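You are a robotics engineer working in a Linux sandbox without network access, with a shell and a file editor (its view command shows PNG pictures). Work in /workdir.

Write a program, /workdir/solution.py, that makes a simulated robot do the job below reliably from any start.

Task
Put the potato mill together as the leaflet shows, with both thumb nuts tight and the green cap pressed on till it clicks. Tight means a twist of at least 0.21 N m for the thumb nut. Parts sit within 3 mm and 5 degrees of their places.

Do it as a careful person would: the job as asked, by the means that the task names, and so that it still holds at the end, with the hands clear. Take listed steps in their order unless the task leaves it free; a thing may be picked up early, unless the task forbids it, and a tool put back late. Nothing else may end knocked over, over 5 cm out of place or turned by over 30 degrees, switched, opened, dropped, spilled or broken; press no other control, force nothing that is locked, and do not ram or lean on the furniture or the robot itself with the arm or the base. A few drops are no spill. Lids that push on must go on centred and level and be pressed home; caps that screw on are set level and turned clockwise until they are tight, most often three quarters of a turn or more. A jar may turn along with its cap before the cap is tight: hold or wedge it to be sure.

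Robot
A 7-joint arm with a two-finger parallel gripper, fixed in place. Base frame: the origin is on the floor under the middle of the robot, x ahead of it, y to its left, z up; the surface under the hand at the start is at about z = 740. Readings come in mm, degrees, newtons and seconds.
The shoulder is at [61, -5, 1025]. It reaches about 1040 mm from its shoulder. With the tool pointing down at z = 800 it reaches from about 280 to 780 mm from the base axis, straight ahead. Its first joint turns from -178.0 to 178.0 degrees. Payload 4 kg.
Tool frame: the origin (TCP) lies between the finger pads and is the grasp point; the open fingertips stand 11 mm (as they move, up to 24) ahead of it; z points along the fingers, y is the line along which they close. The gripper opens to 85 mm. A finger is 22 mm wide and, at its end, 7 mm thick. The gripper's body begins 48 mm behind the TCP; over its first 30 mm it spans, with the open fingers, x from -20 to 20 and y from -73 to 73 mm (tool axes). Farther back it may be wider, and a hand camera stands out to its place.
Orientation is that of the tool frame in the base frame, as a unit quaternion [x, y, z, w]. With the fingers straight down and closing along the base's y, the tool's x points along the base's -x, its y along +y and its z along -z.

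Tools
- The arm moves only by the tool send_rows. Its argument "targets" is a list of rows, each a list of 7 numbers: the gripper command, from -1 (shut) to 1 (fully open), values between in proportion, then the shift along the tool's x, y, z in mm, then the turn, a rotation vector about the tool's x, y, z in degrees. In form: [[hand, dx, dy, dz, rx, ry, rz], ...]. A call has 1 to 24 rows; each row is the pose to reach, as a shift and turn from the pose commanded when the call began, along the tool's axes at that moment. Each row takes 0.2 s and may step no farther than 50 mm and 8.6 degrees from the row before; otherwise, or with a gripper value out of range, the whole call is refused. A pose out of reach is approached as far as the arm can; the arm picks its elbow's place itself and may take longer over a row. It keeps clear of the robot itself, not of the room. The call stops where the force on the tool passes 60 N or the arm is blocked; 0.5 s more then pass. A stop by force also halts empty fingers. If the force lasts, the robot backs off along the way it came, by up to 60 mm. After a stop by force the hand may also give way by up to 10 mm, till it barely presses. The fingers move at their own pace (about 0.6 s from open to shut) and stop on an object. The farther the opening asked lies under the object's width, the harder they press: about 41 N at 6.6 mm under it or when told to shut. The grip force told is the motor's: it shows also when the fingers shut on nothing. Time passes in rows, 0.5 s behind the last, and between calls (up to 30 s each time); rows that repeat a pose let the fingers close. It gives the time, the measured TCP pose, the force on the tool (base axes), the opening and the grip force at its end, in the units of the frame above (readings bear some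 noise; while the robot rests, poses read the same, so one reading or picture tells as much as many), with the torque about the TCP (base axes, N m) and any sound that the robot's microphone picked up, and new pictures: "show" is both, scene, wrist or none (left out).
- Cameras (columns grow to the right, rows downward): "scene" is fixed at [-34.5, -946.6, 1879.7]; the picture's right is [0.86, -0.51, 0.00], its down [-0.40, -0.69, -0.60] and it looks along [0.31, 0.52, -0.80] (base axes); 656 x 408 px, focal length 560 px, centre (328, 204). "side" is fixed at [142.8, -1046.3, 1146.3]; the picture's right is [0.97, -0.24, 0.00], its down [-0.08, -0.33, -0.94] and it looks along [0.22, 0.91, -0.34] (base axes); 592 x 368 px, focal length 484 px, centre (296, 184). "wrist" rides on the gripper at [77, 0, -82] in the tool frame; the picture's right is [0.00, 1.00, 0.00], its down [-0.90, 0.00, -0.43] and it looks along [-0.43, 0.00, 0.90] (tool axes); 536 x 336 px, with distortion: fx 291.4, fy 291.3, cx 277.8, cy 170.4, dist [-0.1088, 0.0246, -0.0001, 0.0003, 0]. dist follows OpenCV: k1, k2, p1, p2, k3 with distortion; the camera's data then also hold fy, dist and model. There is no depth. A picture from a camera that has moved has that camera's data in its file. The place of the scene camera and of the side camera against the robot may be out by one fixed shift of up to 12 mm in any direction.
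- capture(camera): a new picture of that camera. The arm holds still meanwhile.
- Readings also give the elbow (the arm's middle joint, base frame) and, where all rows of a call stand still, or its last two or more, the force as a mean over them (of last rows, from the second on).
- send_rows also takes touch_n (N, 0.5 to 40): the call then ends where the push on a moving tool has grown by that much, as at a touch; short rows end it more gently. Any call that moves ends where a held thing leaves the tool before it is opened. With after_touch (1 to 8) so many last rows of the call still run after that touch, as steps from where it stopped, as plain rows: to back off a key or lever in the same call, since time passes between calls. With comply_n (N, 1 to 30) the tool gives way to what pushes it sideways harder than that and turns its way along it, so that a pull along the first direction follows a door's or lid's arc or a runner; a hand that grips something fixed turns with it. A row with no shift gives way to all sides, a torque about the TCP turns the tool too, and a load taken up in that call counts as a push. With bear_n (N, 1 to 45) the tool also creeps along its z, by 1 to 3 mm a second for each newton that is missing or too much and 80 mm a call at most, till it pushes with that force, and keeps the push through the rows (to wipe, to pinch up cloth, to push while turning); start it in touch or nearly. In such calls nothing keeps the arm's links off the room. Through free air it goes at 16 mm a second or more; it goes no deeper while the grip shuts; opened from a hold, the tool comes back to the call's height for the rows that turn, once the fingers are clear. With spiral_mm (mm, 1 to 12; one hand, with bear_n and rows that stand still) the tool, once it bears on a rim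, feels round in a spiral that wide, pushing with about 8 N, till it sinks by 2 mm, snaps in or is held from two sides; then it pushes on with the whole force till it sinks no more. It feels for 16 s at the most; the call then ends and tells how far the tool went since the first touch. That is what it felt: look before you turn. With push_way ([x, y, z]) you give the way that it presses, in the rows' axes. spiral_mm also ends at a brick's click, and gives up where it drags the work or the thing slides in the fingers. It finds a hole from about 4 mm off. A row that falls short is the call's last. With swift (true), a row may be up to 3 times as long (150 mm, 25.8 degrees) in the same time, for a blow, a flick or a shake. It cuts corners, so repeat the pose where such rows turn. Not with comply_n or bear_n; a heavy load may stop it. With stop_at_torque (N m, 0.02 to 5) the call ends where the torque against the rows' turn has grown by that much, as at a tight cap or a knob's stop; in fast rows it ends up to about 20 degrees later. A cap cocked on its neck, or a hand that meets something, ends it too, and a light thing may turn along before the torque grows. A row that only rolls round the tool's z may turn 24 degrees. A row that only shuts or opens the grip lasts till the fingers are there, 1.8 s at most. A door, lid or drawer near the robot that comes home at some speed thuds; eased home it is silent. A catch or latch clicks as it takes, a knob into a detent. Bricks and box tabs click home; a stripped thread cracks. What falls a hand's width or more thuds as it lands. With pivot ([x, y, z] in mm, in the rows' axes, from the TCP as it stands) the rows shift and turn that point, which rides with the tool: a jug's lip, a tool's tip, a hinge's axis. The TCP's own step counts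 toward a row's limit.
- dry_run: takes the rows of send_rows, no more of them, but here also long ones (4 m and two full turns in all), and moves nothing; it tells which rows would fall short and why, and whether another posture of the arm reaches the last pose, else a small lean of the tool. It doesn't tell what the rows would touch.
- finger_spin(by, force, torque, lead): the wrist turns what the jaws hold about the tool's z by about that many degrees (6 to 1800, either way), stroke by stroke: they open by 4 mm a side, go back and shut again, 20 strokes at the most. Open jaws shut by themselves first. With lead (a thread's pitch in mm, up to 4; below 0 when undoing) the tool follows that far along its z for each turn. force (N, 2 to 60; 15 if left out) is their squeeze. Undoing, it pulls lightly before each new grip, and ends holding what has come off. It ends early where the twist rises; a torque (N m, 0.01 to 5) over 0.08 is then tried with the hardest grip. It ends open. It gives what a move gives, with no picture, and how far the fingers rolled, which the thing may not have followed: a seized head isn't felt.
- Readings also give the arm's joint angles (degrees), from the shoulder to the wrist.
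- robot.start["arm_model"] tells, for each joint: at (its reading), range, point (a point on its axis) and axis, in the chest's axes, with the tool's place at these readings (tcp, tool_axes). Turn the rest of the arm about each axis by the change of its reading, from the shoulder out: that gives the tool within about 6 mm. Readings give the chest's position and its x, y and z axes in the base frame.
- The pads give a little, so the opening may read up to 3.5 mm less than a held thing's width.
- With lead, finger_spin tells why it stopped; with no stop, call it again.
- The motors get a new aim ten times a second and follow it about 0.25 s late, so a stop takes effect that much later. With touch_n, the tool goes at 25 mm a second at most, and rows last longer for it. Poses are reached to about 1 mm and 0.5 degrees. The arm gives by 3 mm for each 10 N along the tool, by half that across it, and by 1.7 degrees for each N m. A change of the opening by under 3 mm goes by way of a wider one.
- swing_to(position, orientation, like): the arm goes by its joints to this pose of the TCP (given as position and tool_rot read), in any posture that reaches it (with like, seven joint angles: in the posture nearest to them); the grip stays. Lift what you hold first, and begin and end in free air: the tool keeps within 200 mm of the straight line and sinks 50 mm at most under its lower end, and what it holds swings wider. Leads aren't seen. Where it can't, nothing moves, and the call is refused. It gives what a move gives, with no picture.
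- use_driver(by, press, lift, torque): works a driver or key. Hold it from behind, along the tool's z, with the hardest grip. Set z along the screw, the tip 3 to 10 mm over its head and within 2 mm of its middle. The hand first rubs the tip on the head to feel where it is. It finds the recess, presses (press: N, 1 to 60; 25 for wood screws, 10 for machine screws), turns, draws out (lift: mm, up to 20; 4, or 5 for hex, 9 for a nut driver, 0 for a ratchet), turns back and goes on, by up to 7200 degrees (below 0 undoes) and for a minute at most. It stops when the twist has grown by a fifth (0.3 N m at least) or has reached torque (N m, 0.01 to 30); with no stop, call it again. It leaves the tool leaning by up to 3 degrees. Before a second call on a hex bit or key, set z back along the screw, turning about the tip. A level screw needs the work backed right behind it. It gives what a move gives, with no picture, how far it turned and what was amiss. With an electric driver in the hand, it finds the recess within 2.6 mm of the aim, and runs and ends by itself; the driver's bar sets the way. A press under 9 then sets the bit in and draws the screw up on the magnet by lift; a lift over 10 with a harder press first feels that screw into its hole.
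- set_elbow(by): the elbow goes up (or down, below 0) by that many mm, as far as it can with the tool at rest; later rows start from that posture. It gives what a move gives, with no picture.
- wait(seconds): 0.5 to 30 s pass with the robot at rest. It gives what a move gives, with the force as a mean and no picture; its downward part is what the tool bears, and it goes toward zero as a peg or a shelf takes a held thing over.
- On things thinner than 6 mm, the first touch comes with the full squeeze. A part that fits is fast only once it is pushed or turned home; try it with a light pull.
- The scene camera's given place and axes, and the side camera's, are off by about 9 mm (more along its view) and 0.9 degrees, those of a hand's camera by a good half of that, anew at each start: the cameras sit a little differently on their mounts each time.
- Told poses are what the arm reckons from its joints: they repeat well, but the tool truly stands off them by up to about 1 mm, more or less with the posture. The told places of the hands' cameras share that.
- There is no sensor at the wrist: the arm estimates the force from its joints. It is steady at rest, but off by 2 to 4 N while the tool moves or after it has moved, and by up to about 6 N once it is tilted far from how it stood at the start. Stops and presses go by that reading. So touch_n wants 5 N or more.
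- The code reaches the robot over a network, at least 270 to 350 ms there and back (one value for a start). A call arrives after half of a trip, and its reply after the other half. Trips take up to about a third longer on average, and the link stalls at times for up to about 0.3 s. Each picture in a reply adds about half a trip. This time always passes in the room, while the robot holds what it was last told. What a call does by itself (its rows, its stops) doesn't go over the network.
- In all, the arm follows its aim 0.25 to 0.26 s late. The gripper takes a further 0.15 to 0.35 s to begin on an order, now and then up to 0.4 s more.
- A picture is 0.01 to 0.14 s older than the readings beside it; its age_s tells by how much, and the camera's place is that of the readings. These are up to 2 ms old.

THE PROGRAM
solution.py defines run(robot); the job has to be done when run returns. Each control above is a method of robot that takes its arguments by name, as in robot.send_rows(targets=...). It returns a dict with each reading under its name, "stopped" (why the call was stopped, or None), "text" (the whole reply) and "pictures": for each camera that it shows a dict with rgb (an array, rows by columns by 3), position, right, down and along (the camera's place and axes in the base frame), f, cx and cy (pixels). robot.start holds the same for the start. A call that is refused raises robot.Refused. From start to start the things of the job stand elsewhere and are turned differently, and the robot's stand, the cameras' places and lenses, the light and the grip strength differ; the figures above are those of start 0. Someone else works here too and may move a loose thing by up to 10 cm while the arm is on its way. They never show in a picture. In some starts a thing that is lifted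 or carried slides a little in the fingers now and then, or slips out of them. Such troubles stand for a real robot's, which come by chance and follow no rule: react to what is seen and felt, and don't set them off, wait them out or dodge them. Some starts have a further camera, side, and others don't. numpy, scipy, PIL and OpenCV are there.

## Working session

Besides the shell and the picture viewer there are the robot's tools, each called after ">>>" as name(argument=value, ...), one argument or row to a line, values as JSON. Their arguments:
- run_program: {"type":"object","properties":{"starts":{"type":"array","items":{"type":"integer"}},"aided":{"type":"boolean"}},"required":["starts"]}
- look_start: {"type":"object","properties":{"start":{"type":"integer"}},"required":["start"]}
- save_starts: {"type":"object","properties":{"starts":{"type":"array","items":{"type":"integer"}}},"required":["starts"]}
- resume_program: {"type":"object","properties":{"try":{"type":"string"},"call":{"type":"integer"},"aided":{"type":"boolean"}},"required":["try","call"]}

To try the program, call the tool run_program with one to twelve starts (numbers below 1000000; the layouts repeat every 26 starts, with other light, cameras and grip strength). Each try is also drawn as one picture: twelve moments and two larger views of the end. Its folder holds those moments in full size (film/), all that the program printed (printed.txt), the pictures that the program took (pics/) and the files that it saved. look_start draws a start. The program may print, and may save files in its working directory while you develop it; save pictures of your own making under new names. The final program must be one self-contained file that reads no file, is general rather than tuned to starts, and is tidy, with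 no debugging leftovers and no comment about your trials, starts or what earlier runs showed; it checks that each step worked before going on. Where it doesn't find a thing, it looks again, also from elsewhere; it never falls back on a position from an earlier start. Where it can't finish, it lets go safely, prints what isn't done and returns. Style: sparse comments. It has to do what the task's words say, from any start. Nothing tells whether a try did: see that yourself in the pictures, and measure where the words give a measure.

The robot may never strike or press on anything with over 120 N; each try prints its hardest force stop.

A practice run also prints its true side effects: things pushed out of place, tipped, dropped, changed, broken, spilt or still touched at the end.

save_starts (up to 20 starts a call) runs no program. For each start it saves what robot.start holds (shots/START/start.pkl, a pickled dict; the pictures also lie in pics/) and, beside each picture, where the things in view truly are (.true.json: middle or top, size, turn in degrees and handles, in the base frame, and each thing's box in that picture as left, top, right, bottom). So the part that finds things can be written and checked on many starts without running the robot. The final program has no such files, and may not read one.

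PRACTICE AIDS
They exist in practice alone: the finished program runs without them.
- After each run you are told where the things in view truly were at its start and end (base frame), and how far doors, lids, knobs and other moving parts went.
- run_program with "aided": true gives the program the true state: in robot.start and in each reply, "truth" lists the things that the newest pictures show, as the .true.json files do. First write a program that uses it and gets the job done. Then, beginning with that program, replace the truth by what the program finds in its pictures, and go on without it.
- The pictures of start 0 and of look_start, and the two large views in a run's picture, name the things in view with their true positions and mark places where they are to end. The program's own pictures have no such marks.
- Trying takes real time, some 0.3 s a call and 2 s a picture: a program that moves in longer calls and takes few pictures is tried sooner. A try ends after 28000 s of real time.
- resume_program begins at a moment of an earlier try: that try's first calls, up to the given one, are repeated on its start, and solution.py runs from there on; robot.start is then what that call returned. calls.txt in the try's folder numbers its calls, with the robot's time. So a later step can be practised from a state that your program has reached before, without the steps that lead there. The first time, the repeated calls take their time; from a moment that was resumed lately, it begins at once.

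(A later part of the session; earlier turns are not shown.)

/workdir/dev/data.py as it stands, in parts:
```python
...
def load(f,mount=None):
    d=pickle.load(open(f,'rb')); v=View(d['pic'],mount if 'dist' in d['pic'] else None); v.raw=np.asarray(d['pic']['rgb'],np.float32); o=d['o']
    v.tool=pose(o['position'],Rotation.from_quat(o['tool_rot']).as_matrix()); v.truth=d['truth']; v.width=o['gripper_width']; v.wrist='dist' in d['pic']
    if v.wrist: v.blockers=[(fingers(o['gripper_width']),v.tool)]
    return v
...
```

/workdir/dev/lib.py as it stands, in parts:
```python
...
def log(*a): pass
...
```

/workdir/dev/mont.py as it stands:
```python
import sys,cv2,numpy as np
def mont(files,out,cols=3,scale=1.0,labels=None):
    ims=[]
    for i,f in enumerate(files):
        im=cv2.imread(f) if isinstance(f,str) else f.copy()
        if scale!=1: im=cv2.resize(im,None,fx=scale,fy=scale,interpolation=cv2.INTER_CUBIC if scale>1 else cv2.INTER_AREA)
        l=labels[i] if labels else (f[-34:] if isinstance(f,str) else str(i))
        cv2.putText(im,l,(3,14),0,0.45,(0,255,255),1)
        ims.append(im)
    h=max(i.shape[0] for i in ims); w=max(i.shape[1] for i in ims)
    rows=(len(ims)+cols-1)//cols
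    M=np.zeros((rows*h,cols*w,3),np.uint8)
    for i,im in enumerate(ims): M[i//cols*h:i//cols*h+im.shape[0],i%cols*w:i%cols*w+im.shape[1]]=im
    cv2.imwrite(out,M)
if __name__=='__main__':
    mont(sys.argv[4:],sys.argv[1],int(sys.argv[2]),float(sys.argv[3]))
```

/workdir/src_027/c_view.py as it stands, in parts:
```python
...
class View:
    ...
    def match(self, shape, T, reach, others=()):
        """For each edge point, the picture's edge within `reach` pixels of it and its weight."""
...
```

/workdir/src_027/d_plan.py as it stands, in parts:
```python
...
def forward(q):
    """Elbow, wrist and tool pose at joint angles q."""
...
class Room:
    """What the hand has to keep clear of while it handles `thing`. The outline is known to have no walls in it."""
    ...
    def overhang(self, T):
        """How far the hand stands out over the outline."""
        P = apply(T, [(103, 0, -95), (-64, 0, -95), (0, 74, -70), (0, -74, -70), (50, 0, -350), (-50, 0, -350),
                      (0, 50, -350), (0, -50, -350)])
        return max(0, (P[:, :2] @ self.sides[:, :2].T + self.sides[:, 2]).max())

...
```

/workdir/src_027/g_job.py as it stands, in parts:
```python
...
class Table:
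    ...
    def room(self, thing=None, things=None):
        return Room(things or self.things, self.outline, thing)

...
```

View /workdir/runs/027_start63/film.png

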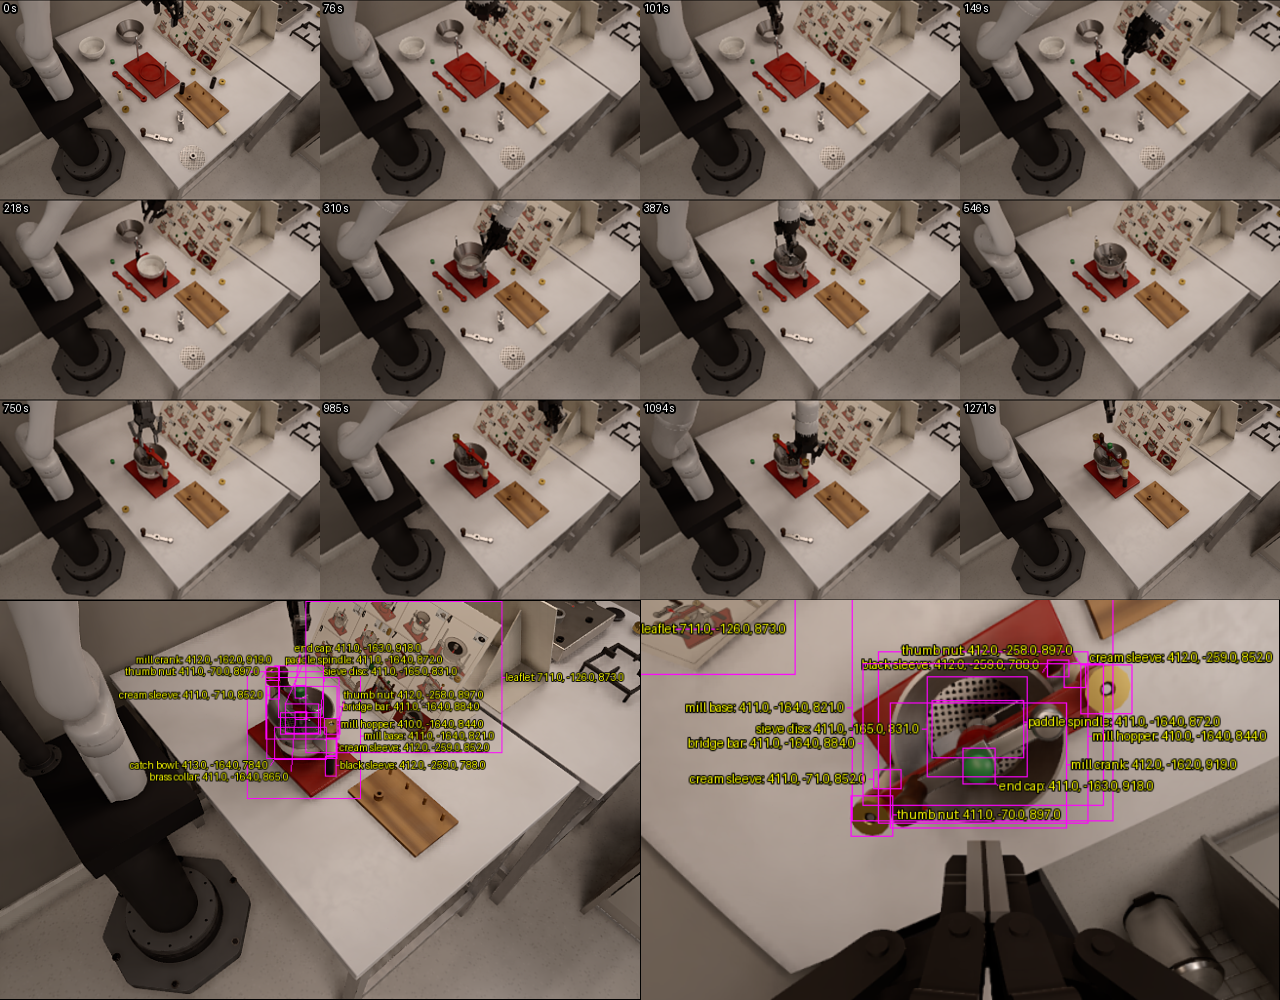

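```bash
cd /workdir; sed -n '305,358p' runs/027_start63/log.txt | cut -c1-220; sed -n '388,420p' runs/027_start63/log.txt | cut -c1-200; cat > /tmp/m.py <<'E'
import pickle,numpy as np,glob,sys
from PIL import Image
fs=sys.argv[2:]
ims=[pickle.load(open(f'/workdir/runs/{sys.argv[1]}/p{int(n):04d}.pkl','rb'))['pic']['rgb'] for n in fs]
while len(ims)%3: ims.append(ims[0]*0)
Image.fromarray(np.vstack([np.hstack(ims[i:i+3]) for i in range(0,len(ims),3)])).save('/tmp/a.png')
E
ls runs/027_start63 | tr '\n' ' '
```

```text
pick cream sleeve lean -114 cost 5.93 support 0.93 moved 1.3 
  #208 send_rows {'touch_n': 14, 'n': 8, 'to': [-0.2, -0.2, 1.9, 32.2, -0.3, 0.2, 0.5]} t 462.9 p [454.8, -527.7, 796.4] F [1, 1, 2] w 34.6 q [-43, 53, 2, 77, 28, 39, 106]  
  #209 send_rows {'touch_n': 9, 'n': 9, 'to': [-0.2, 0.4, -0.3, 28.7, 0.3, -0.0, 0.3]} t 465.6 p [452.5, -538.2, 769.6] F [0, 0, 3] w 34.6 q [-44, 56, 3, 76, 28, 37, 105]  
  #210 send_rows {'n': 1, 'to': [-1.0, 0.0, 0.0, 0.0, 0.0, 0.0, 0.0]} t 467.3 p [452.7, -538.2, 769.8] F [0, 0, 2] w 18.2 q [-44, 56, 3, 76, 28, 37, 105]  
width 18.2 20
  #211 send_rows {'n': 5, 'to': [-1.0, -14.2, 0.1, -32.0, 0.0, 0.0, 0.0]} t 469.2 p [453.0, -538.4, 804.8] F [-1, 1, 2] w 18.2 q [-45, 53, 1, 75, 28, 41, 107]  
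  #212 send_rows {'n': 5, 'to': [-1.0, -36.6, 0.5, -82.3, 0.0, 0.0, 0.0]} t 471.4 p [453.9, -539.0, 894.6] F [1, 0, 1] w 18.2 q [-45, 46, 0, 70, 24, 52, 113]  
  #213 swing_to {} t 479.8 p [414.0, 137.3, 894.8] F [0, 0, 0] w 18.2 q [10, 33, 0, 96, -15, 71, -30]  
  #214 send_rows {'n': 4, 'to': [-1.0, 36.8, -0.9, 82.1, 0.0, -0.1, 0.1]} t 481.5 p [415.2, 137.4, 804.6] F [0, 0, 0] w 18.2 q [9, 42, 0, 101, -16, 58, -26]  
  #215 capture wrist
in hand 0.92 0.92 shift [-0.35, 0.64, -0.44] turn [-0.04, 0.13, -0.1] 
  #216 send_rows {'touch_n': 10, 'n': 7, 'to': [-1.0, 11.3, -0.5, 24.6, 0.1, -0.2, 0.2]} t 484.4 p [415.5, 137.6, 777.9] F [0, 1, 1] w 18.2 q [9, 45, 0, 101, -17, 54, -25]  
  #217 send_rows {'touch_n': 8, 'n': 8, 'to': [-1.0, 4.0, -0.1, 8.5, -0.1, -0.3, -0.2]} t 486.8 p [416.1, 138.3, 769.5] F [0, 0, 3] w 18.2 q [9, 46, -1, 101, -18, 54, -25]  
  #218 send_rows {'n': 1, 'to': [-0.2, 0.0, 0.0, 0.0, 0.0, 0.0, 0.0]} t 488.4 p [416.1, 138.4, 768.6] F [-1, -1, 0] w 34.6 q [9, 46, -1, 101, -17, 54, -25]  
  #219 send_rows {'n': 4, 'to': [-0.2, 0.0, -0.0, -20.0, 0.0, 0.0, 0.0]} t 490.1 p [423.5, 133.8, 786.7] F [0, 0, -1] w 34.6 q [8, 45, 0, 99, -17, 57, -25]  
  #220 send_rows {'n': 4, 'to': [-0.2, -0.5, -0.6, -39.9, 0.0, 0.0, 0.0]} t 491.8 p [437.7, 127.5, 823.4] F [-1, 0, 1] w 34.6 q [8, 42, 0, 95, -16, 64, -26]  
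plan [('cream sleeve', 45, 19), ('cream sleeve', 0, 3)] 0
  #221 send_rows {'n': 1, 'to': [-0.2, 0.0, 0.0, 0.0, 0.0, 0.0, 0.0]} t 495.2 p [437.7, 127.5, 823.4] F [0, 0, 0] w 34.6 q [8, 42, 0, 95, -16, 64, -26]  
  #222 send_rows {'n': 4, 'to': [-0.2, 43.8, 2.0, -5.4, 0.0, -20.9, -0.0]} t 497.0 p [473.8, 105.2, 810.2] F [0, -1, 0] w 34.6 q [-1, 61, -2, 69, -18, 91, -22]  
  #223 capture wrist
pick cream sleeve lean 45 cost 19.25 support 0.86 moved 1.2 
  #224 send_rows {'touch_n': 14, 'n': 8, 'to': [-0.2, -0.0, -1.4, 31.4, 0.0, 0.3, -0.4]} t 500.1 p [455.1, 117.4, 788.2] F [-1, 1, -1] w 34.6 q [0, 61, -2, 75, -19, 85, -21]  
  #225 send_rows {'touch_n': 9, 'n': 9, 'to': [-0.2, -0.1, 0.8, 28.1, -0.2, -0.1, -0.1]} t 502.8 p [436.6, 126.2, 768.1] F [-1, -1, -1] w 34.6 q [1, 61, -3, 79, -19, 81, -20]  
  #226 send_rows {'n': 1, 'to': [-1.0, 0.0, 0.0, 0.0, 0.0, 0.0, 0.0]} t 504.4 p [436.8, 126.1, 768.3] F [0, -1, -1] w 18.2 q [1, 61, -2, 78, -19, 81, -21]  
width 18.2 20
  #227 send_rows {'n': 5, 'to': [-1.0, -24.7, 0.1, -24.8, 0.0, 0.0, 0.0]} t 506.5 p [437.3, 125.8, 803.5] F [0, -1, -1] w 18.2 q [1, 58, -3, 79, -19, 84, -22]  
  #228 send_rows {'n': 5, 'to': [-1.0, -63.8, 0.3, -63.2, 0.0, 0.0, 0.0]} t 508.5 p [436.5, 125.6, 893.5] F [0, 0, -1] w 18.2 q [1, 50, -3, 77, -19, 94, -25]  
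  #229 swing_to REFUSED it found no way there; nothing moved
  #230 swing_to {} t 511.5 p [465.4, 242.5, 862.4] F [0, 0, -1] w 18.2 q [10, 41, -3, 92, -31, 63, -10]  
  #231 swing_to {} t 514.2 p [488.6, 300.7, 859.6] F [-2, 0, -1] w 18.2 q [21, 33, -1, 107, -45, 32, 5]  
  #232 swing_to {} t 516.8 p [497.1, 275.2, 879.0] F [-2, 2, 1] w 0.0 q [31, 26, 0, 122, -54, 1, 17]  
TROUBLE it slipped out of the fingers
  #233 send_rows {'n': 1, 'to': [-1.0, 0.0, 0.0, 0.0, 0.0, 0.0, 0.0]} t 517.9 p [497.3, 275.4, 879.1] F [-2, 1, 1] w 0.0 q [31, 26, 0, 122, -54, 1, 17] stopped in row 1: the held thing left the tool; the commanded pose i
  #234 send_rows {'n': 2, 'to': [-1.0, 7.1, -5.8, -14.6, 0.0, 0.0, 0.0]} t 519.3 p [497.3, 275.3, 897.2] F [-2, 1, 0] w 0.0 q [39, 23, 10, 121, -52, 7, 14]  
  #235 swing_to {} t 525.3 p [399.4, 266.7, 984.7] F [-2, 1, 0] w 0.0 q [52, 3, 6, 130, 43, 17, -32]  
  #236 capture wrist
  #237 send_rows {'n': 4, 'to': [-1.0, -22.6, 41.6, -20.0, 3.4, 4.8, 19.4]} t 527.7 p [408.5, 218.5, 1000.0] F [-2, 2, 1] w 0.0 q [59, -4, 27, 136, 8, 7, -4]  
  #238 capture wrist
  #239 send_rows {'n': 5, 'to': [-1.0, 30.6, 97.8, 40.9, 16.1, -11.4, 16.1]} t 531.4 p [504.9, 165.3, 989.6] F [-3, 1, 0] w 0.0 q [133, -26, 118, 112, -10, 36, 24]  
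  #240 capture wrist
base now [0.0, 0.0, 0.0] 
found cream sleeve [34.73, 0.86] 
  #241 send_rows {'n': 1, 'to': [-1.0, 0.0, 0.0, 0.0, 0.0, 0.0, 0.0]} t 533.4 p [504.7, 165.5, 990.0] F [-2, 0, 1] w 0.0 q [132, -26, 118, 112, -10, 35, 24]  
  #242 send_rows {'n': 5, 'to': [-1.0, 53.1, -50.5, 76.0, -9.9, -13.2, 9.4]} t 535.4 p [544.9, 261.0, 968.8] F [-2, 1, 1] w 0.0 q [172, -33, 138, 88, 10, 52, -15]  
  #243 capture wrist
  #244 send_rows {'n': 5, 'to': [-1.0, -76.5, -46.9, 15.9, -9.5, 15.4, -21.9]} t 537.9 p [460.5, 290.5, 953.6] F [-2, 0, 1] w 0.0 q [176, -20, 131, 117, 45, 26, -41]  
  #245 capture wrist
  #246 swing_to {} t 545.9 p [392.0, 270.9, 958.6] F [-2, 2, 0] w 0.0 q [34, 5, -2, 138, 42, -6, -2]  
  #247 capture wrist
  #248 swing_to {} t 550.6 p [470.8, 295.5, 1103.9] F [-2, 2, 1] w 0.0 q [36, 9, -1, 92, 3, 54, -7]  
  #249 capture wrist
base now [0.0, 0.0, 0.0] 
found cream sleeve [32.8, 0.84] 
plan [('cream sleeve', 0, 4)] 0
  #272 capture wrist
  #273 send_rows {'n': 3, 'to': [-1.0, 15.2, 59.1, 6.9, 11.7, -3.6, 5.9]} t 596.8 p [445.7, 270.3, 1000.1] F [-3, 2, 1] w 0.0 q [10, 8, -24, 119, -2, 21, 9]  stops so far: 2, the hardest at 60 N
  #274 capture wrist
  #275 send_rows {'n': 4, 'to': [-1.0, 1.4, 96.4, 14.2, 16.3, -2.8, 14.9]} t 599.2 p [514.8, 203.4, 989.5] F [-4, 1, 0] w 0.0 q [-25, 24, -41, 105, -23, 38, 36]  stops so far: 2, the hardest at 60 N
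  #276 capture wrist
base now [0.0, 0.0, 0.0] 
found cream sleeve [37.22, 0.87] 
  #277 send_rows {'n': 1, 'to': [-1.0, 0.0, 0.0, 0.0, 0.0, 0.0, 0.0]} t 601.1 p [514.7, 203.1, 989.7] F [-3, 2, -1] w 0.0 q [-25, 24, -41, 106, -23, 38, 37]  stops so far: 2, the hardest at 60 N
  #278 send_rows {'n': 5, 'to': [-1.0, 37.0, -20.0, 54.6, -11.8, -12.5, 15.2]} t 603.0 p [545.3, 261.4, 969.2] F [0, 0, 0] w 0.0 q [11, 29, -15, 86, -8, 53, -3]  stops so far: 2, the hardest at 60 N
  #279 capture wrist
  #280 send_rows {'n': 5, 'to': [-1.0, -77.0, -45.8, 16.0, -9.2, 15.6, -22.3]} t 605.5 p [460.4, 289.3, 953.1] F [-1, 1, 0] w 0.0 q [30, 15, -9, 116, 12, 20, -12]  stops so far: 2, the hardest at 60 N
  #281 capture wrist
  #282 swing_to {} t 609.0 p [392.2, 269.2, 958.3] F [-3, 1, 0] w 0.0 q [32, 5, -4, 138, 44, -6, -4]  stops so far: 2, the hardest at 60 N
  #283 capture wrist
  #284 swing_to {} t 613.8 p [471.1, 294.8, 1104.0] F [-2, 1, 1] w 0.0 q [37, 9, 0, 92, 3, 54, -7]  stops so far: 2, the hardest at 60 N
  #285 capture wrist
base now [0.0, 0.0, 0.0] 
found cream sleeve [32.69, 0.84] 
plan [('cream sleeve', -12, 5)] 0
  #286 send_rows {'n': 1, 'to': [-0.2, 0.0, 0.0, 0.0, 0.0, 0.0, 0.0]} t 617.9 p [471.1, 294.7, 1104.0] F [-2, 1, 1] w 33.9 q [37, 9, 0, 92, 3, 54, -7]  stops so far: 2, the hardest at 60 N
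  #287 swing_to {} t 623.3 p [504.2, 298.6, 895.6] F [0, -1, 1] w 33.9 q [28, 36, 2, 85, -16, 57, -93]  stops so far: 2, the hardest at 60 N
  #288 send_rows {'n': 3, 'to': [-0.2, 8.3, -0.2, 40.4, -0.1, -0.2, 0.1]} t 624.8 p [504.3, 298.6, 854.2] F [-1, 0, 1] w 33.9 q [27, 40, 0, 88, -16, 51, -92]  stops so far: 2, the hardest at 60 N
  #289 capture wrist
pick cream sleeve lean -12.0 cost 4.78 support 0.9 moved 1.21 
  #290 send_rows {'touch_n': 14, 'n': 8, 'to': [-0.2, -0.9, 0.1, 32.3, 0.2, 0.3, 0.0]} t 627.8 p [501.7, 306.6, 823.0] F [-1, 0, 2] w 33.9 q [28, 42, 0, 89, -16, 46, -92]  stops so far: 2, the hardest
  #291 send_rows {'touch_n': 9, 'n': 9, 'to': [-0.2, 0.6, -0.1, 28.0, -0.2, -0.1, 0.1]} t 630.5 p [500.8, 311.3, 795.5] F [-1, 0, 0] w 33.9 q [28, 45, 0, 90, -17, 43, -91]  stops so far: 2, the hardes
  #292 send_rows {'n': 1, 'to': [-1.0, 0.0, 0.0, 0.0, 0.0, 0.0, 0.0]} t 632.1 p [501.3, 311.1, 795.9] F [0, 1, 1] w 18.9 q [28, 45, 0, 90, -17, 43, -91]  stops so far: 2, the hardest at 60 N
width 18.9 20
  #293 send_rows {'n': 5, 'to': [-1.0, -7.3, 0.0, -34.2, 0.0, 0.0, 0.0]} t 634.0 p [501.3, 312.0, 831.3] F [-1, 0, -1] w 18.9 q [29, 42, 0, 88, -16, 48, -93]  stops so far: 2, the hardest at 60 N
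  #294 send_rows {'n': 5, 'to': [-1.0, -18.8, 0.1, -87.6, 0.0, 0.0, 0.0]} t 636.0 p [501.1, 311.4, 920.5] F [0, -1, 0] w 18.9 q [30, 35, 2, 82, -15, 60, -96]  stops so far: 2, the hardest at 60 N
  #295 swing_to {} t 640.4 p [406.7, -240.0, 980.8] F [0, 0, 1] w 18.9 q [-38, 26, 3, 87, -8, 78, -32]  stops so far: 2, the hardest at 60 N
  #296 capture wrist
in hand 0.92 0.92 shift [-0.02, 0.65, -0.53] turn [0.07, 0.19, -0.02] 
calls.txt film film.png log.txt mount.npy p0004.pkl p0006.pkl p0008.pkl p0010.pkl p0012.pkl p0014.pkl p0016.pkl p0018.pkl p0020.pkl p0024.pkl p0031.pkl p0033.pkl p0041.pkl p0046.pkl p0054.pkl p0056.pkl p0065.pkl p0070.pkl p0077.pkl p0080.pkl p0086.pkl p0091.pkl p0101.pkl p0103.pkl p0105.pkl p0108.pkl p0110.pkl p0112.pkl p0114.pkl p0118.pkl p0126.pkl p0128.pkl p0136.pkl p0140.pkl p0147.pkl p0150.pkl p0156.pkl p0161.pkl p0169.pkl p0172.pkl p0180.pkl p0185.pkl p0192.pkl p0194.pkl p0202.pkl p0207.pkl p0215.pkl p0223.pkl p0236.pkl p0238.pkl p0240.pkl p0243.pkl p0245.pkl p0247.pkl p0249.pkl p0254.pkl p0256.pkl p0258.pkl p0261.pkl p0263.pkl p0265.pkl p0267.pkl p0272.pkl p0274.pkl p0276.pkl p0279.pkl p0281.pkl p0283.pkl p0285.pkl p0289.pkl p0296.pkl p0298.pkl p0306.pkl p0311.pkl p0318.pkl p0320.pkl p0328.pkl p0333.pkl p0342.pkl p0344.pkl p0352.pkl p0357.pkl p0364.pkl p0366.pkl p0372.pkl p0416.pkl p0420.pkl p0428.pkl p0430.pkl p0432.pkl p0435.pkl p0437.pkl p0439.pkl p0441.pkl p0445.pkl p0452.pkl p0454.pkl p0460.pkl p0504.pkl p0508.pkl p0515.pkl p0518.pkl p0526.pkl p0531.pkl p0539.pkl p0541.pkl p0552.pkl pics printed.txt solution.py state0020.pkl state0041.pkl state0065.pkl state0086.pkl state0136.pkl state0156.pkl state0180.pkl state0202.pkl state0306.pkl state0328.pkl state0352.pkl state0416.pkl state0504.pkl state0526.pkl 
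```

```bash
cd /workdir; cat src/d_plan.py
```

```text
# ---------------------------------------------------------------- reach and clearance

SHOULDER = np.array([60, 0, 1025.])
UPPER_ARM, FOREARM, WRIST = 420.8, 314.3, 309.5
MAST = np.array([-55, 167, 0.])
TRUNK = np.vstack([rod(50, 740, 1100).skin(12) + SHOULDER * X, rod(36, 740, 1500).skin(12) + MAST])


def forward(q):
    """Elbow, wrist and tool pose at joint angles q."""
    R = rz(q[0]) @ ry(q[1])
    elbow = SHOULDER + UPPER_ARM * R[:, 2]
    R = R @ rz(-q[2]) @ ry(q[3])
    wrist = elbow + FOREARM * R[:, 2]
    R = R @ rz(-q[4]) @ ry(q[5]) @ rz(180 - q[6])
    return elbow, wrist, pose(wrist + WRIST * R[:, 2], R)


def mast_gap(elbow, wrist):
    s = np.linspace(0, 1, 12)[:, None]
    P = np.vstack([SHOULDER + s * (elbow - SHOULDER), elbow + s * (wrist - elbow)])
    return norm((P - MAST)[:, :2], axis=1).min()


def posture(T):
    """Elbow-up joint angles for a tool pose, the elbow swung aside only for the mast; None if out of reach."""
    W = T[:3, 3] - WRIST * T[:3, 2] - SHOULDER
    if not 255 < norm(W) < 727:
        return None
    ahead = bearing(W)
    for j1 in np.arange(min(ahead, 95), min(ahead, 95) - 31, -5):
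        a, b, c = rz(-j1) @ W
        k = (UPPER_ARM ** 2 + a * a + b * b + c * c - FOREARM ** 2) / (2 * UPPER_ARM * np.hypot(a, c))
        if k > .999:
            return None
        j2 = 90 - np.degrees(np.arctan2(c, a) + np.arccos(k))
        elbow = SHOULDER + UPPER_ARM * (rz(j1) @ ry(j2))[:, 2]
        if mast_gap(elbow, SHOULDER + W) < 100:
            continue
        f = ry(-j2) @ [a, b, c] - UPPER_ARM * Z
        j3, j4 = -bearing(f), angle(f, Z)
        M = (rz(j1) @ ry(j2) @ rz(-j3) @ ry(j4)).T @ T[:3, :3] @ rz(180)
        sign = 1 if M[0, 2] > 0 else -1
        q = np.array([j1, j2, j3, j4, -bearing(sign * M[:2, 2]), sign * angle(M[:, 2], Z),
                      -bearing(sign * M[2, :2] * [-1, 1])])
        return q if abs(q[2]) < 85 and abs(q[5]) < 112 and abs(q[6]) < 135 else None


def strain(T):
    """How awkward a tool pose is for the arm."""
    q = posture(T)
    if q is None:
        return np.inf
    return (abs(q[6]) / 90) ** 3 + (q[4] / 50) ** 2 + np.clip(28 - q[5], 0, 30) / 5 + max(0, 28 - q[3]) / 5


def hand_gap(T, width, cloud, sweep=0, margin=4):
    """The least distance of the hand from the table and the cloud, less a margin for all but the fingers."""
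    spans = hand_spans(width)
    spans[:, 0, 2] -= sweep
    extra = np.r_[0, 1, np.full(len(spans) - 2, margin)]
    up = T[2, :3]
    table = (np.minimum(spans[:, 0] * up, spans[:, 1] * up)[:, ::2].sum(1) - spans[:, 1, 1] * abs(up[1])
             + T[2, 3] - TABLE - extra).min()
    P = apply(inv(T), cloud)
    P[:, 1] = abs(P[:, 1])
    P = P[(P[:, 1] < 110) & (abs(P[:, 0] - 20) < 120) & (P[:, 2] < 55), None]
    d = np.maximum(spans[:, 0] - P, P - spans[:, 1])
    gaps = norm(np.maximum(d, 0), axis=2) + np.minimum(d.max(2), 0) - extra
    return gaps.min(initial=30) if table > .8 else -9


def backed(T, by):
    return T @ pose(-by * Z)


def standoff(T):
    """How far back from T the hand begins its approach; 0 if that is out of reach."""
    return next((by for by in (60, 45, 32) if posture(backed(T, by)) is not None), 0)


def between(A, B, s):
    return pose(A[:3, 3] + s * (B[:3, 3] - A[:3, 3]), A[:3, :3] @ turn(s * turn_of(A[:3, :3].T @ B[:3, :3])))


def steps(A, B, shift, spin):
    n = int(max(norm(B[:3, 3] - A[:3, 3]) / shift, norm(turn_of(A[:3, :3].T @ B[:3, :3])) / spin)) + 1
    return [between(A, B, (i + 1) / n) for i in range(n)]


class Room:
    """What the hand has to keep clear of while it handles `thing`. The outline is known to have no walls in it."""

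    def __init__(self, things, outline, thing=None):
        self.cloud = np.vstack([TRUNK] + [t.cloud() for t in things if t is not thing])
        self.sides = ConvexHull(outline[:, :2]).equations if things else np.zeros((1, 3))
        self.middle = outline.mean(0)

    def near(self, p):
        return self.cloud[norm(self.cloud - p, axis=1) < 420]

    def overhang(self, T):
        """How far the hand stands out over the outline."""
        P = apply(T, [(103, 0, -95), (-64, 0, -95), (0, 74, -70), (0, -74, -70), (50, 0, -350), (-50, 0, -350),
                      (0, 50, -350), (0, -50, -350)])
        return max(0, (P[:, :2] @ self.sides[:, :2].T + self.sides[:, 2]).max())

    def gap(self, T, width, load=None):
        """`load` is a carried thing, posed in the tool's frame."""
        gap = hand_gap(T, width, self.cloud)
        if load:
            box = Box(load.shape.middle, np.ptp(load.shape.cloud, axis=0))
            gap = min(gap, box.gap(apply(inv(T @ load.T), self.cloud)).min())
        return gap

    def line_gap(self, A, B, width, load):
        path = steps(A, B, 20, 8)
        return min(self.gap(T, width, load) for T in path) if all(posture(T) is not None for T in path) else -99

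    def free_spots(self, kind, outline):
        """The roomiest spots of the table within an outline of places where things have stood."""
        sides = ConvexHull(outline[:, :2]).equations
        xs, ys = (np.arange(a, b, 30) for a, b in zip(outline.min(0)[:2], outline.max(0)[:2]))
        spots = [np.array([x, y, TABLE]) for x in xs for y in ys if (sides @ [x, y, 1]).max() < -kind.shape.radius]
        tall = .6 * np.minimum(self.cloud[:, 2] - TABLE, 150)

        def worth(p):
            free = (norm((self.cloud - p)[:, :2], axis=1) - tall).min() - kind.shape.radius
            return min(free, 70) - abs(norm((p - SHOULDER)[:2]) - 500) / 6 if free > 5 else -np.inf

        chosen = []
        for p in sorted(spots, key=worth, reverse=True):
            if len(chosen) < 3 and worth(p) > -np.inf and all(norm(p - c) > 80 for c in chosen):
                chosen.append(p)
        return chosen

    def way_out(self, T, width, load, height):
        """The pose `height` over T, or as far back along the hand as it takes to get clear of things."""
        near = self.near(T[:3, 3])
        tree, back = KDTree(near), T[:3, 2] * [1, 1, 0] / T[2, 2]

        def worth(slant):
            path = steps(T, shifted(T, height * (Z + slant * back)), 8, 1)
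            if posture(path[-1]) is None:
                return -99
            gap = min(tree.query(apply(P @ load.T, load.shape.cloud))[0].min() for P in path)
            return np.clip(gap, 2.5, 5) + min(0, *(hand_gap(P, width, near, 0, 1) for P in path)) - 1.5 * slant

        return shifted(T, height * (Z + max((0, .5, 1, 1.5), key=worth) * back))

    def aloft(self, T, width, load, height):
        """A pose over T, drawn in towards the robot if need be, with hand and load above `height`."""
        low = apply(T @ load.T, load.shape.cloud)[:, 2].min() if load else T[2, 3] - 30
        if low > height:
            return T
        inward, best = unit((SHOULDER - T[:3, 3]) * [1, 1, 0]), (-np.inf, T)
        for pull in (0, 25, -25, 50, -50, 80, 120, 160, 210):
            up = shifted(T, (height - low) * Z + pull * inward)
            gap = self.line_gap(T, up, width, load)
            best = max(best, (min(gap, 12) - abs(pull) / 60, up), key=lambda b: b[0])
            if gap > 12:
                break
        return best[1]


def hull(P):
    return P[ConvexHull(P[:, :2]).vertices]


def cheapest(options, limit, penalty):
    """The best of (cost, value) options once penalty(value) is added, if under the limit."""
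    best = None
    for cost, value in sorted(options, key=lambda o: o[0]):
        if cost >= limit:
            break
        cost += penalty(value)
        if cost < limit:
            limit, best = cost, (cost, value)
    return best


Plan = collections.namedtuple("Plan", "cost thing grip start goal release")


def plan_transfer(thing, goals, rise, room, slide=0, shunned=(), pinches=None):
    """The best grip, and the part's poses before and after, to bring it down from `rise` over one of the goals.

    The part may be let go up to `slide` above its goal. Returns None if no grip serves for both ends.
    """
    kind, best, limit = thing.kind, None, 60
    starts = [thing.T] if pinches else [thing.T @ F @ S for F in kind.flips for S in kind.turns]
    at_start, at_goal = room.near(thing.T[:3, 3]), room.near(goals[0][:3, 3])

    def crowding(T, gap):
        return np.inf if gap < .4 else np.interp(gap, [0, 2, 7, 20], [24, 14, 3, 0]) + max(0, room.overhang(T) - 50) / 8

    def facing(poses):
        """Those at which the hand comes from above, with the fingers about level."""
        return [P for P in poses if P[2, :3] @ grip.T[:3, 2] < -.55 and abs(P[2, :3] @ grip.T[:3, 1]) < .45]

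    def pick_penalty(start):
        T = start @ grip.T
        if any(norm(T - S) < 3 and norm((T - S)[:3, :3]) < .1 for S in shunned):
            return np.inf
        by = standoff(T)
        if not by or posture(shifted(T, 35 * Z)) is None:
            return np.inf
        gap = hand_gap(T, grip.open, at_start, 60)
        if -3 < gap < .4:
            return 16 + (60 - by) / 3 + crowding(T, hand_gap(T, grip.open, at_start, 60, 1))
        return (60 - by) / 3 + crowding(T, gap)

    def release_height(goal):
        for up in np.arange(0, slide + 1, 8):
            gap = min(hand_gap(shifted(goal @ grip.T, h * Z), grip.open, at_goal, 20) for h in (up, up + 25))
            if gap > (2 if up + 8 > slide else 6):
                return up, gap
        return 0, -1

    def place_penalty(goal):
        up, gap = release_height(goal)
        return up / 16 + crowding(goal @ grip.T, gap) + strain(shifted(goal @ grip.T, rise * Z))

    for grip in sorted(pinches or kind.grips, key=lambda g: g.cost):
        if grip.cost >= limit:
            break
        if not facing(starts) or not facing(goals):
            continue
        if hand_gap(shifted(grip.T, 2000 * Z), grip.open, kind.shape.cloud + 2000 * Z, 60) < 1:
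            continue
        pick = cheapest([(strain(S @ grip.T), S) for S in facing(starts)], limit - grip.cost, pick_penalty)
        place = pick and cheapest([(strain(G @ grip.T), G) for G in facing(goals)], limit - grip.cost - pick[0],
                                  place_penalty)
        if place:
            limit = grip.cost + pick[0] + place[0]
            best = Plan(limit, thing, grip, pick[1], place[1], release_height(place[1])[0])
    return best


def plan_setting_down(thing, spot, room, shunned=()):
    """Ways to bring a part to a spot on the table: standing, or else lying so that it can be stood up from there."""
    kind = thing.kind
    choices = [[kind.lying(spot, 0, yaw) for yaw in range(0, 360, 15)]]
    if not thing.upright():
        homeward = bearing(SHOULDER - spot) + 90
        choices += [[kind.lying(spot, tilt, homeward + yaw) @ S for S in kind.turns]
                    for tilt in kind.rests[:0:-1] for yaw in (0, 50, -50, 100, -100)]
    return filter(None, (plan_transfer(thing, goals, 35, room, 0, shunned) for goals in choices))


def straddle(P):
    """Where fingers that close along y meet the points P: their middle, gap and depth, and how askew that is."""
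    low, high = P[:, 1].min(), P[:, 1].max()
    A, B = (S[S[:, 2] < S[:, 2].min() + 4] for S in (P[P[:, 1] < low + .9], P[P[:, 1] > high - .9]))
    skew = norm(A[:, None, ::2] - B[:, ::2], axis=2).min() / (high - low + .1)
    return (low + high) / 2, high - low, max(A[:, 2].min(), B[:, 2].min()), skew


def pinches_of(thing, room):
    """Whatever grips fit on opposite sides of a part where it lies."""
    cloud, middle = thing.cloud(), thing.middle()
    close = room.cloud[norm(room.cloud - middle, axis=1) < 50 + 2 * thing.shape.radius][::2]
    leans = [(lean, way) for lean in range(0, 55, 9) for way in range(0, 360, 15 if lean > 9 else 30 if lean else 360)]
    for (lean, way), spin in itertools.product(leans, range(0, 180, 12)):
        R = rz(way) @ ry(lean) @ rz(spin - way) @ DOWN
        Q = (cloud - middle) @ R
        for x in np.arange(-3, 4) * max(4, np.ptp(Q[:, 0]) / 7):
            P = Q[abs(Q[:, 0] - x) < 9]
            if abs(R[2, 1]) > .45 or len(P) < 25 or x < Q[:, 0].min() + 3 or x > Q[:, 0].max() - 3:
                continue
            y, width, depth, skew = straddle(P)
            T = pose(middle + R @ [x, y, depth + 2.5 - fingertip(min(width, 85))], R)
            if 7 < width < 60 and skew < .45 and hand_gap(T, width + 7, close, 40, 1) > .4:
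                cost = width / 3 + 15 * skew + abs(x) / 6 + lean / 18 - 4
                yield from (Pinch(inv(thing.T) @ T @ S, width, cost) for S in HALVES)


def plan_rescue(thing, spots, room, shunned):
    """A move that takes a part from a tight or far place to a free spot, whichever way up it is."""
    pinches = list(pinches_of(thing, room))
    for spot in spots if pinches else ():
        down = shifted(thing.T, spot - np.r_[thing.middle()[:2], thing.cloud()[:, 2].min()])
        plan = plan_transfer(thing, [swung(down, spot, a * Z) for a in range(0, 360, 20)], 35, room, 0, shunned, pinches)
        if plan:
            return plan


def hemmed(thing, room, shunned=()):
    """What it costs just to take a part up and put it back."""
    plan = plan_transfer(thing, [thing.T @ S for S in thing.kind.turns], 35, room, 0, shunned)
    return plan.cost if plan else np.inf


def plan_stroke(nut, room):
    """The widest swing of the hand round a nut, as a grip and its tool poses in the tightening sense."""
    cloud, options = room.near(nut.T[:3, 3]), []
    for grip in nut.kind.grips[:7]:
        ring = [nut.T @ pose(R=rz(-a)) @ grip.T for a in range(0, 360, 8)]
        costs = np.array([strain(T) if hand_gap(T, grip.open, cloud) > 1.5 else np.inf for T in ring])
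        stride = 1 if grip.lean else 2
        for first, length in itertools.product(range(len(ring)), range(3, 12)):
            run = (first + np.arange(stride * length + 1)) % len(ring)
            if costs[run].max() < 5:
                options.append((len(run) - abs(grip.lean) / 4 - costs[run].mean(), grip, [ring[i] for i in run[::stride]]))
    if not options:
        raise Failed("the hand has no room to turn it")
    return max(options, key=lambda o: o[0])[1:]
```

```bash
cd /workdir; python /tmp/m.py 027_start63 236 243 245 247 249 289; ls runs/027_start63/film; python - <<'E'
import pickle,numpy as np
for n in (249,):
    d=pickle.load(open(f'/workdir/runs/027_start63/p{n:04d}.pkl','rb')); print({k:v for k,v in d['o'].items()}); print({k:v for k,v in d['pic'].items() if k!='rgb'})
E
```

```text
00_0s.png
01_76s.png
02_101s.png
03_149s.png
04_218s.png
05_310s.png
06_387s.png
07_546s.png
08_750s.png
09_985s.png
10_1094s.png
11_1271s.png
{'stopped': None, 'time_s': 550.6, 'position': [470.8, 295.5, 1103.9], 'tool_rot': [0.94, 0.263, 0.212, -0.06], 'force': [-1.8, 1.9, 0.7], 'wrist_torque': [-0.3, -0.05, -0.16], 'gripper_width': 0.0, 'gripper_force': 32.8, 'joint angles': [36.2, 8.8, -0.9, 91.7, 3.2, 54.2, -7.1], 'elbow': [115.0, 34.0, 1441.0], 'chest position': [0.0, 0.2, 1024.9], 'chest axes': [[1.0, 0.0, 0.0], [0.0, 1.0, 0.0], [0.0, 0.0, 1.0]]}
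{'position': array([ 502.1,  312.8, 1209.6]), 'right': array([ 0.5183, -0.8552, -0.0018]), 'down': array([-0.8552, -0.5183, -0.    ]), 'along': array([-9.0e-04,  1.6e-03, -1.0e+00]), 'f': 291.4, 'cx': 277.8, 'cy': 170.4, 'fy': 291.3, 'dist': array([-1.088e-01,  2.460e-02, -1.000e-04,  3.000e-04,  0.000e+00]), 'model': 'radial', 'age_s': 0.03}
```

View /tmp/a.png

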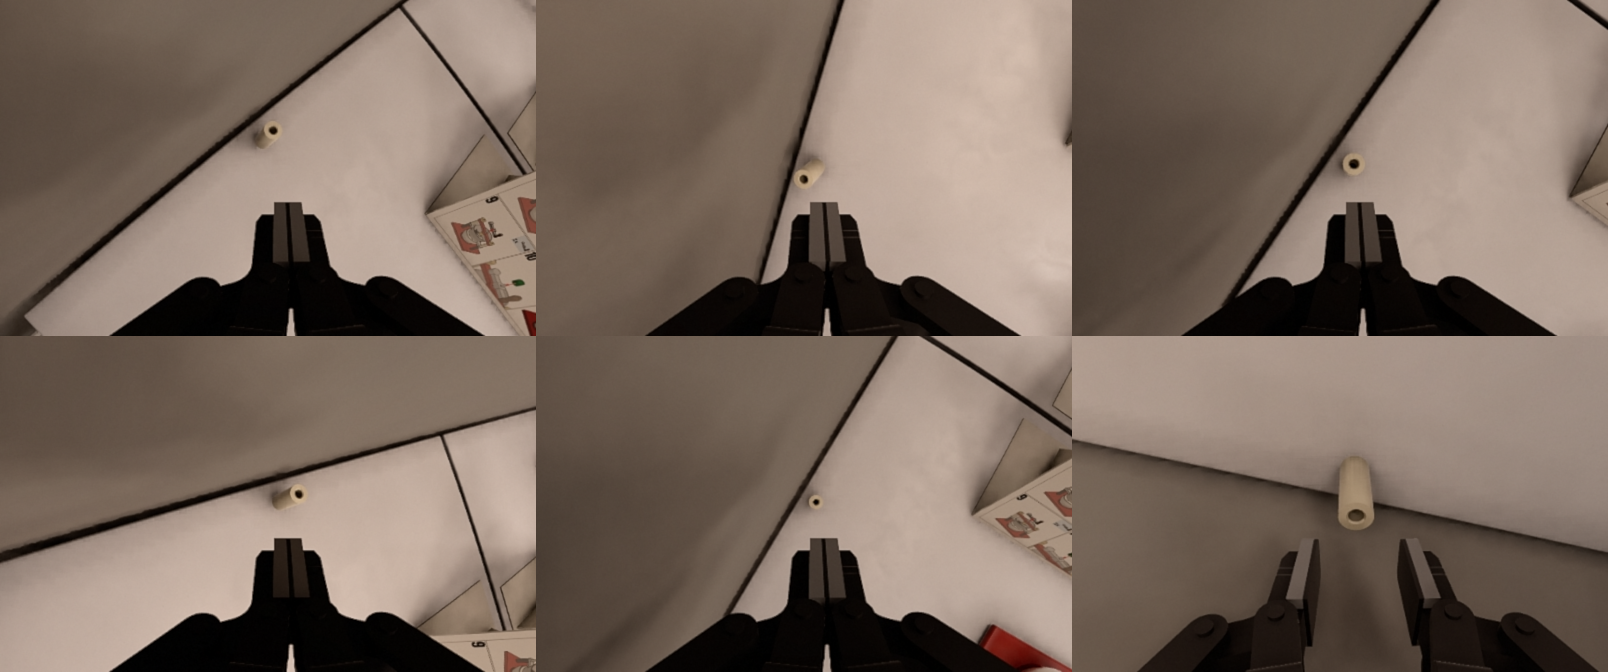

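```bash
cd /workdir; export OMP_NUM_THREADS=1 OPENBLAS_NUM_THREADS=1; cat dev/lib.py | head -20; cat > dev/over.py <<'E'
import sys,re,glob,pickle,json
exec(open('/workdir/dev/lib.py').read())
rows=[];n=0
for r in sorted(sum((glob.glob(f'runs/{a}_start*') for a in sys.argv[1:]),[])):
    st=sorted(glob.glob(r+'/state*.pkl'))
    if not st: continue
    s=pickle.load(open(st[0],'rb')); room=Room([],s['outline']); room.sides=ConvexHull(s['outline'][:,:2]).equations
    q0=None
    for l in open(r+'/log.txt'):
        m=re.match(r'  #(\d+) (\w+) .* q (\[[^\]]*\])',l)
        if 'REFUSED' in l: print(r[5:],l.strip()[:60])
        if not m: continue
        q=np.array(json.loads(m[3]),float)
        if m[2]=='swing_to' and q0 is not None:
            n+=1; o=[room.overhang(forward(j)[2]) for j in np.linspace(q0,q,15)]
            ex=max(o)-max(o[0],o[-1],50)
            if ex>15: rows.append((round(ex),r[5:],m[1],np.round([o[0],max(o),o[-1]]).tolist(),q0.astype(int).tolist(),q.astype(int).tolist(),np.round(forward(np.linspace(q0,q,15)[np.argmax(o)])[2][:3,3]).tolist()))
        q0=q
print(n,len(rows))
for x in sorted(rows,reverse=True)[:30]: print(*x)
E
python dev/over.py 027 025 024 026
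```

```text
import glob,pickle,sys,json
sys.path.insert(0,'/workdir/dev')
from mont import mont
SRC=''.join(open(f).read() for f in sorted(glob.glob('/workdir/src/*.py')))
exec(compile(SRC,'src','exec'))
def overlay(v,items,P=None,h=None,out=440,others=(),dots=True):
    rgb=getattr(v,'raw',v.rgb)
    if P is None: s=out/v.size[0]; M=np.array([[s,0,.5*s-.5],[0,s,.5*s-.5]]); sz=(out,int(v.size[1]*s))
    else:
        u=v.pixels(np.array(P,float)); s=out/(2*h); M=np.array([[s,0,out/2-u[0]*s],[0,s,out/2-u[1]*s]]); sz=(out,out)
    g=200/np.percentile(rgb,90)
    im=cv2.warpAffine(np.clip(rgb[:,:,::-1]*g,0,255).astype(np.uint8),M,sz,flags=cv2.INTER_CUBIC)
    for sh,T in items:
        Q,n=v.outline(sh,T,others)
        for q in v.pixels(apply(T,Q))@M[:,:2].T+M[:,2]:
            cv2.circle(im,(int(q[0]*8),int(q[1]*8)),6,(0,255,0),-1,cv2.LINE_AA,3)
    return im
def log(*a): pass
def error(*a): return ''
def extra(*a): pass
024_start36 #70 swing_to REFUSED it found no way there; nothing moved
024_start36 #121 swing_to REFUSED it found no way there; nothing moved
024_start36 #203 swing_to REFUSED it found no way there; nothing moved
024_start36 #234 swing_to REFUSED it found no way there; nothing moved
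024_start38 #303 swing_to REFUSED it found no way there; nothing moved
024_start38 #311 swing_to REFUSED it found no way there; nothing moved
024_start38 #643 swing_to REFUSED it found no way there; nothing moved
024_start38 #694 swing_to REFUSED it found no way there; nothing moved
024_start40 #207 swing_to REFUSED it found no way there; nothing moved
024_start45 #11 swing_to REFUSED it found no way there; nothing moved
024_start46 #9 swing_to REFUSED it found no way there; nothing moved
024_start46 #215 swing_to REFUSED it found no way there; nothing moved
024_start46 #255 swing_to REFUSED it found no way there; nothing moved
025_start10 #7 swing_to REFUSED it found no way there; nothing moved
025_start10 #15 swing_to REFUSED it found no way there; nothing moved
025_start10 #39 swing_to REFUSED it found no way there; nothing moved
025_start10 #94 swing_to REFUSED it found no way there; nothing moved
025_start10 #204 swing_to REFUSED it found no way there; nothing moved
025_start15 #66 swing_to REFUSED it found no way there; nothing moved
025_start15 #142 swing_to REFUSED it found no way there; nothing moved
025_start15 #157 swing_to REFUSED it found no way there; nothing moved
025_start15 #267 swing_to REFUSED it found no way there; nothing moved
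025_start15 #301 swing_to REFUSED it found no way there; nothing moved
025_start4 #256 swing_to REFUSED it found no way there; nothing moved
025_start49 #233 swing_to REFUSED it found no way there; nothing moved
025_start50 #231 swing_to REFUSED it found no way there; nothing moved
025_start50 #251 swing_to REFUSED it found no way there; nothing moved
025_start51 #11 swing_to REFUSED it found no way there; nothing moved
025_start51 #56 swing_to REFUSED it found no way there; nothing moved
025_start51 #147 swing_to REFUSED it found no way there; nothing moved
025_start51 #412 swing_to REFUSED it found no way there; nothing moved
025_start8 #9 swing_to REFUSED it found no way there; nothing moved
025_start8 #228 swing_to REFUSED it found no way there; nothing moved
025_start8 #276 swing_to REFUSED it found no way there; nothing moved
025_start8 #324 swing_to REFUSED it found no way there; nothing moved
025_start8 #372 swing_to REFUSED it found no way there; nothing moved
025_start8 #420 swing_to REFUSED it found no way there; nothing moved
025_start8 #468 swing_to REFUSED it found no way there; nothing moved
025_start8 #516 swing_to REFUSED it found no way there; nothing moved
025_start8 #564 swing_to REFUSED it found no way there; nothing moved
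025_start8 #612 swing_to REFUSED it found no way there; nothing moved
026_start12 #177 swing_to REFUSED it found no way there; nothing moved
026_start12 #192 swing_to REFUSED it found no way there; nothing moved
026_start13 #225 swing_to REFUSED it found no way there; nothing moved
026_start13 #254 swing_to REFUSED it found no way there; nothing moved
026_start14 #170 swing_to REFUSED it found no way there; nothing moved
026_start19 #99 swing_to REFUSED it found no way there; nothing moved
026_start19 #113 swing_to REFUSED it found no way there; nothing moved
026_start19 #234 swing_to REFUSED it found no way there; nothing moved
026_start19 #264 swing_to REFUSED it found no way there; nothing moved
026_start19 #363 swing_to REFUSED it found no way there; nothing moved
026_start19 #397 swing_to REFUSED it found no way there; nothing moved
026_start19 #691 swing_to REFUSED it found no way there; nothing moved
026_start19 #726 swing_to REFUSED it found no way there; nothing moved
026_start20 #57 swing_to REFUSED it found no way there; nothing moved
026_start20 #310 swing_to REFUSED it found no way there; nothing moved
026_start23 #3 swing_to REFUSED it found no way there; nothing moved
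026_start5 #13 swing_to REFUSED it found no way there; nothing moved
026_start9 #259 swing_to REFUSED it found no way there; nothing moved
027_start54 #158 swing_to REFUSED it found no way there; nothing moved
027_start54 #159 swing_to REFUSED it found no way there; nothing moved
027_start55 #9 swing_to REFUSED it found no way there; nothing moved
027_start55 #13 swing_to REFUSED it found no way there; nothing moved
027_start55 #71 swing_to REFUSED it found no way there; nothing moved
027_start55 #75 swing_to REFUSED it found no way there; nothing moved
027_start60 #507 swing_to REFUSED it found no way there; nothing moved
027_start60 #511 swing_to REFUSED it found no way there; nothing moved
027_start62 #11 swing_to REFUSED it found no way there; nothing moved
027_start62 #15 swing_to REFUSED it found no way there; nothing moved
027_start62 #75 swing_to REFUSED it found no way there; nothing moved
027_start62 #125 swing_to REFUSED it found no way there; nothing moved
027_start62 #126 swing_to REFUSED it found no way there; nothing moved
027_start62 #128 swing_to REFUSED it found no way there; nothing moved
027_start62 #130 swing_to REFUSED it found no way there; nothing moved
027_start62 #132 swing_to REFUSED it found no way there; nothing moved
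027_start62 #194 swing_to REFUSED it found no way there; nothing moved
027_start63 #229 swing_to REFUSED it found no way there; nothing moved
2818 4
63 026_start14 186 [0.0, 113.0, 36.0] [66, 69, -78, 69, -164, -98, 100] [96, 48, -54, 63, 37, 85, 52] [-391.0, 497.0, 1022.0]
49 025_start4 276 [44.0, 99.0, 0.0] [-14, 78, -92, 49, -149, -108, 93] [14, 35, -1, 72, 0, 85, 0] [863.0, 393.0, 1111.0]
21 024_start30 197 [53.0, 74.0, 10.0] [134, -34, 96, 116, 13, 35, 2] [57, 20, -1, 92, 0, 30, -19] [442.0, 286.0, 1144.0]
16 026_start23 119 [0.0, 67.0, 51.0] [75, 34, -63, 107, 34, 32, 5] [92, 44, -80, 91, 48, 79, 98] [-279.0, 357.0, 962.0]
```

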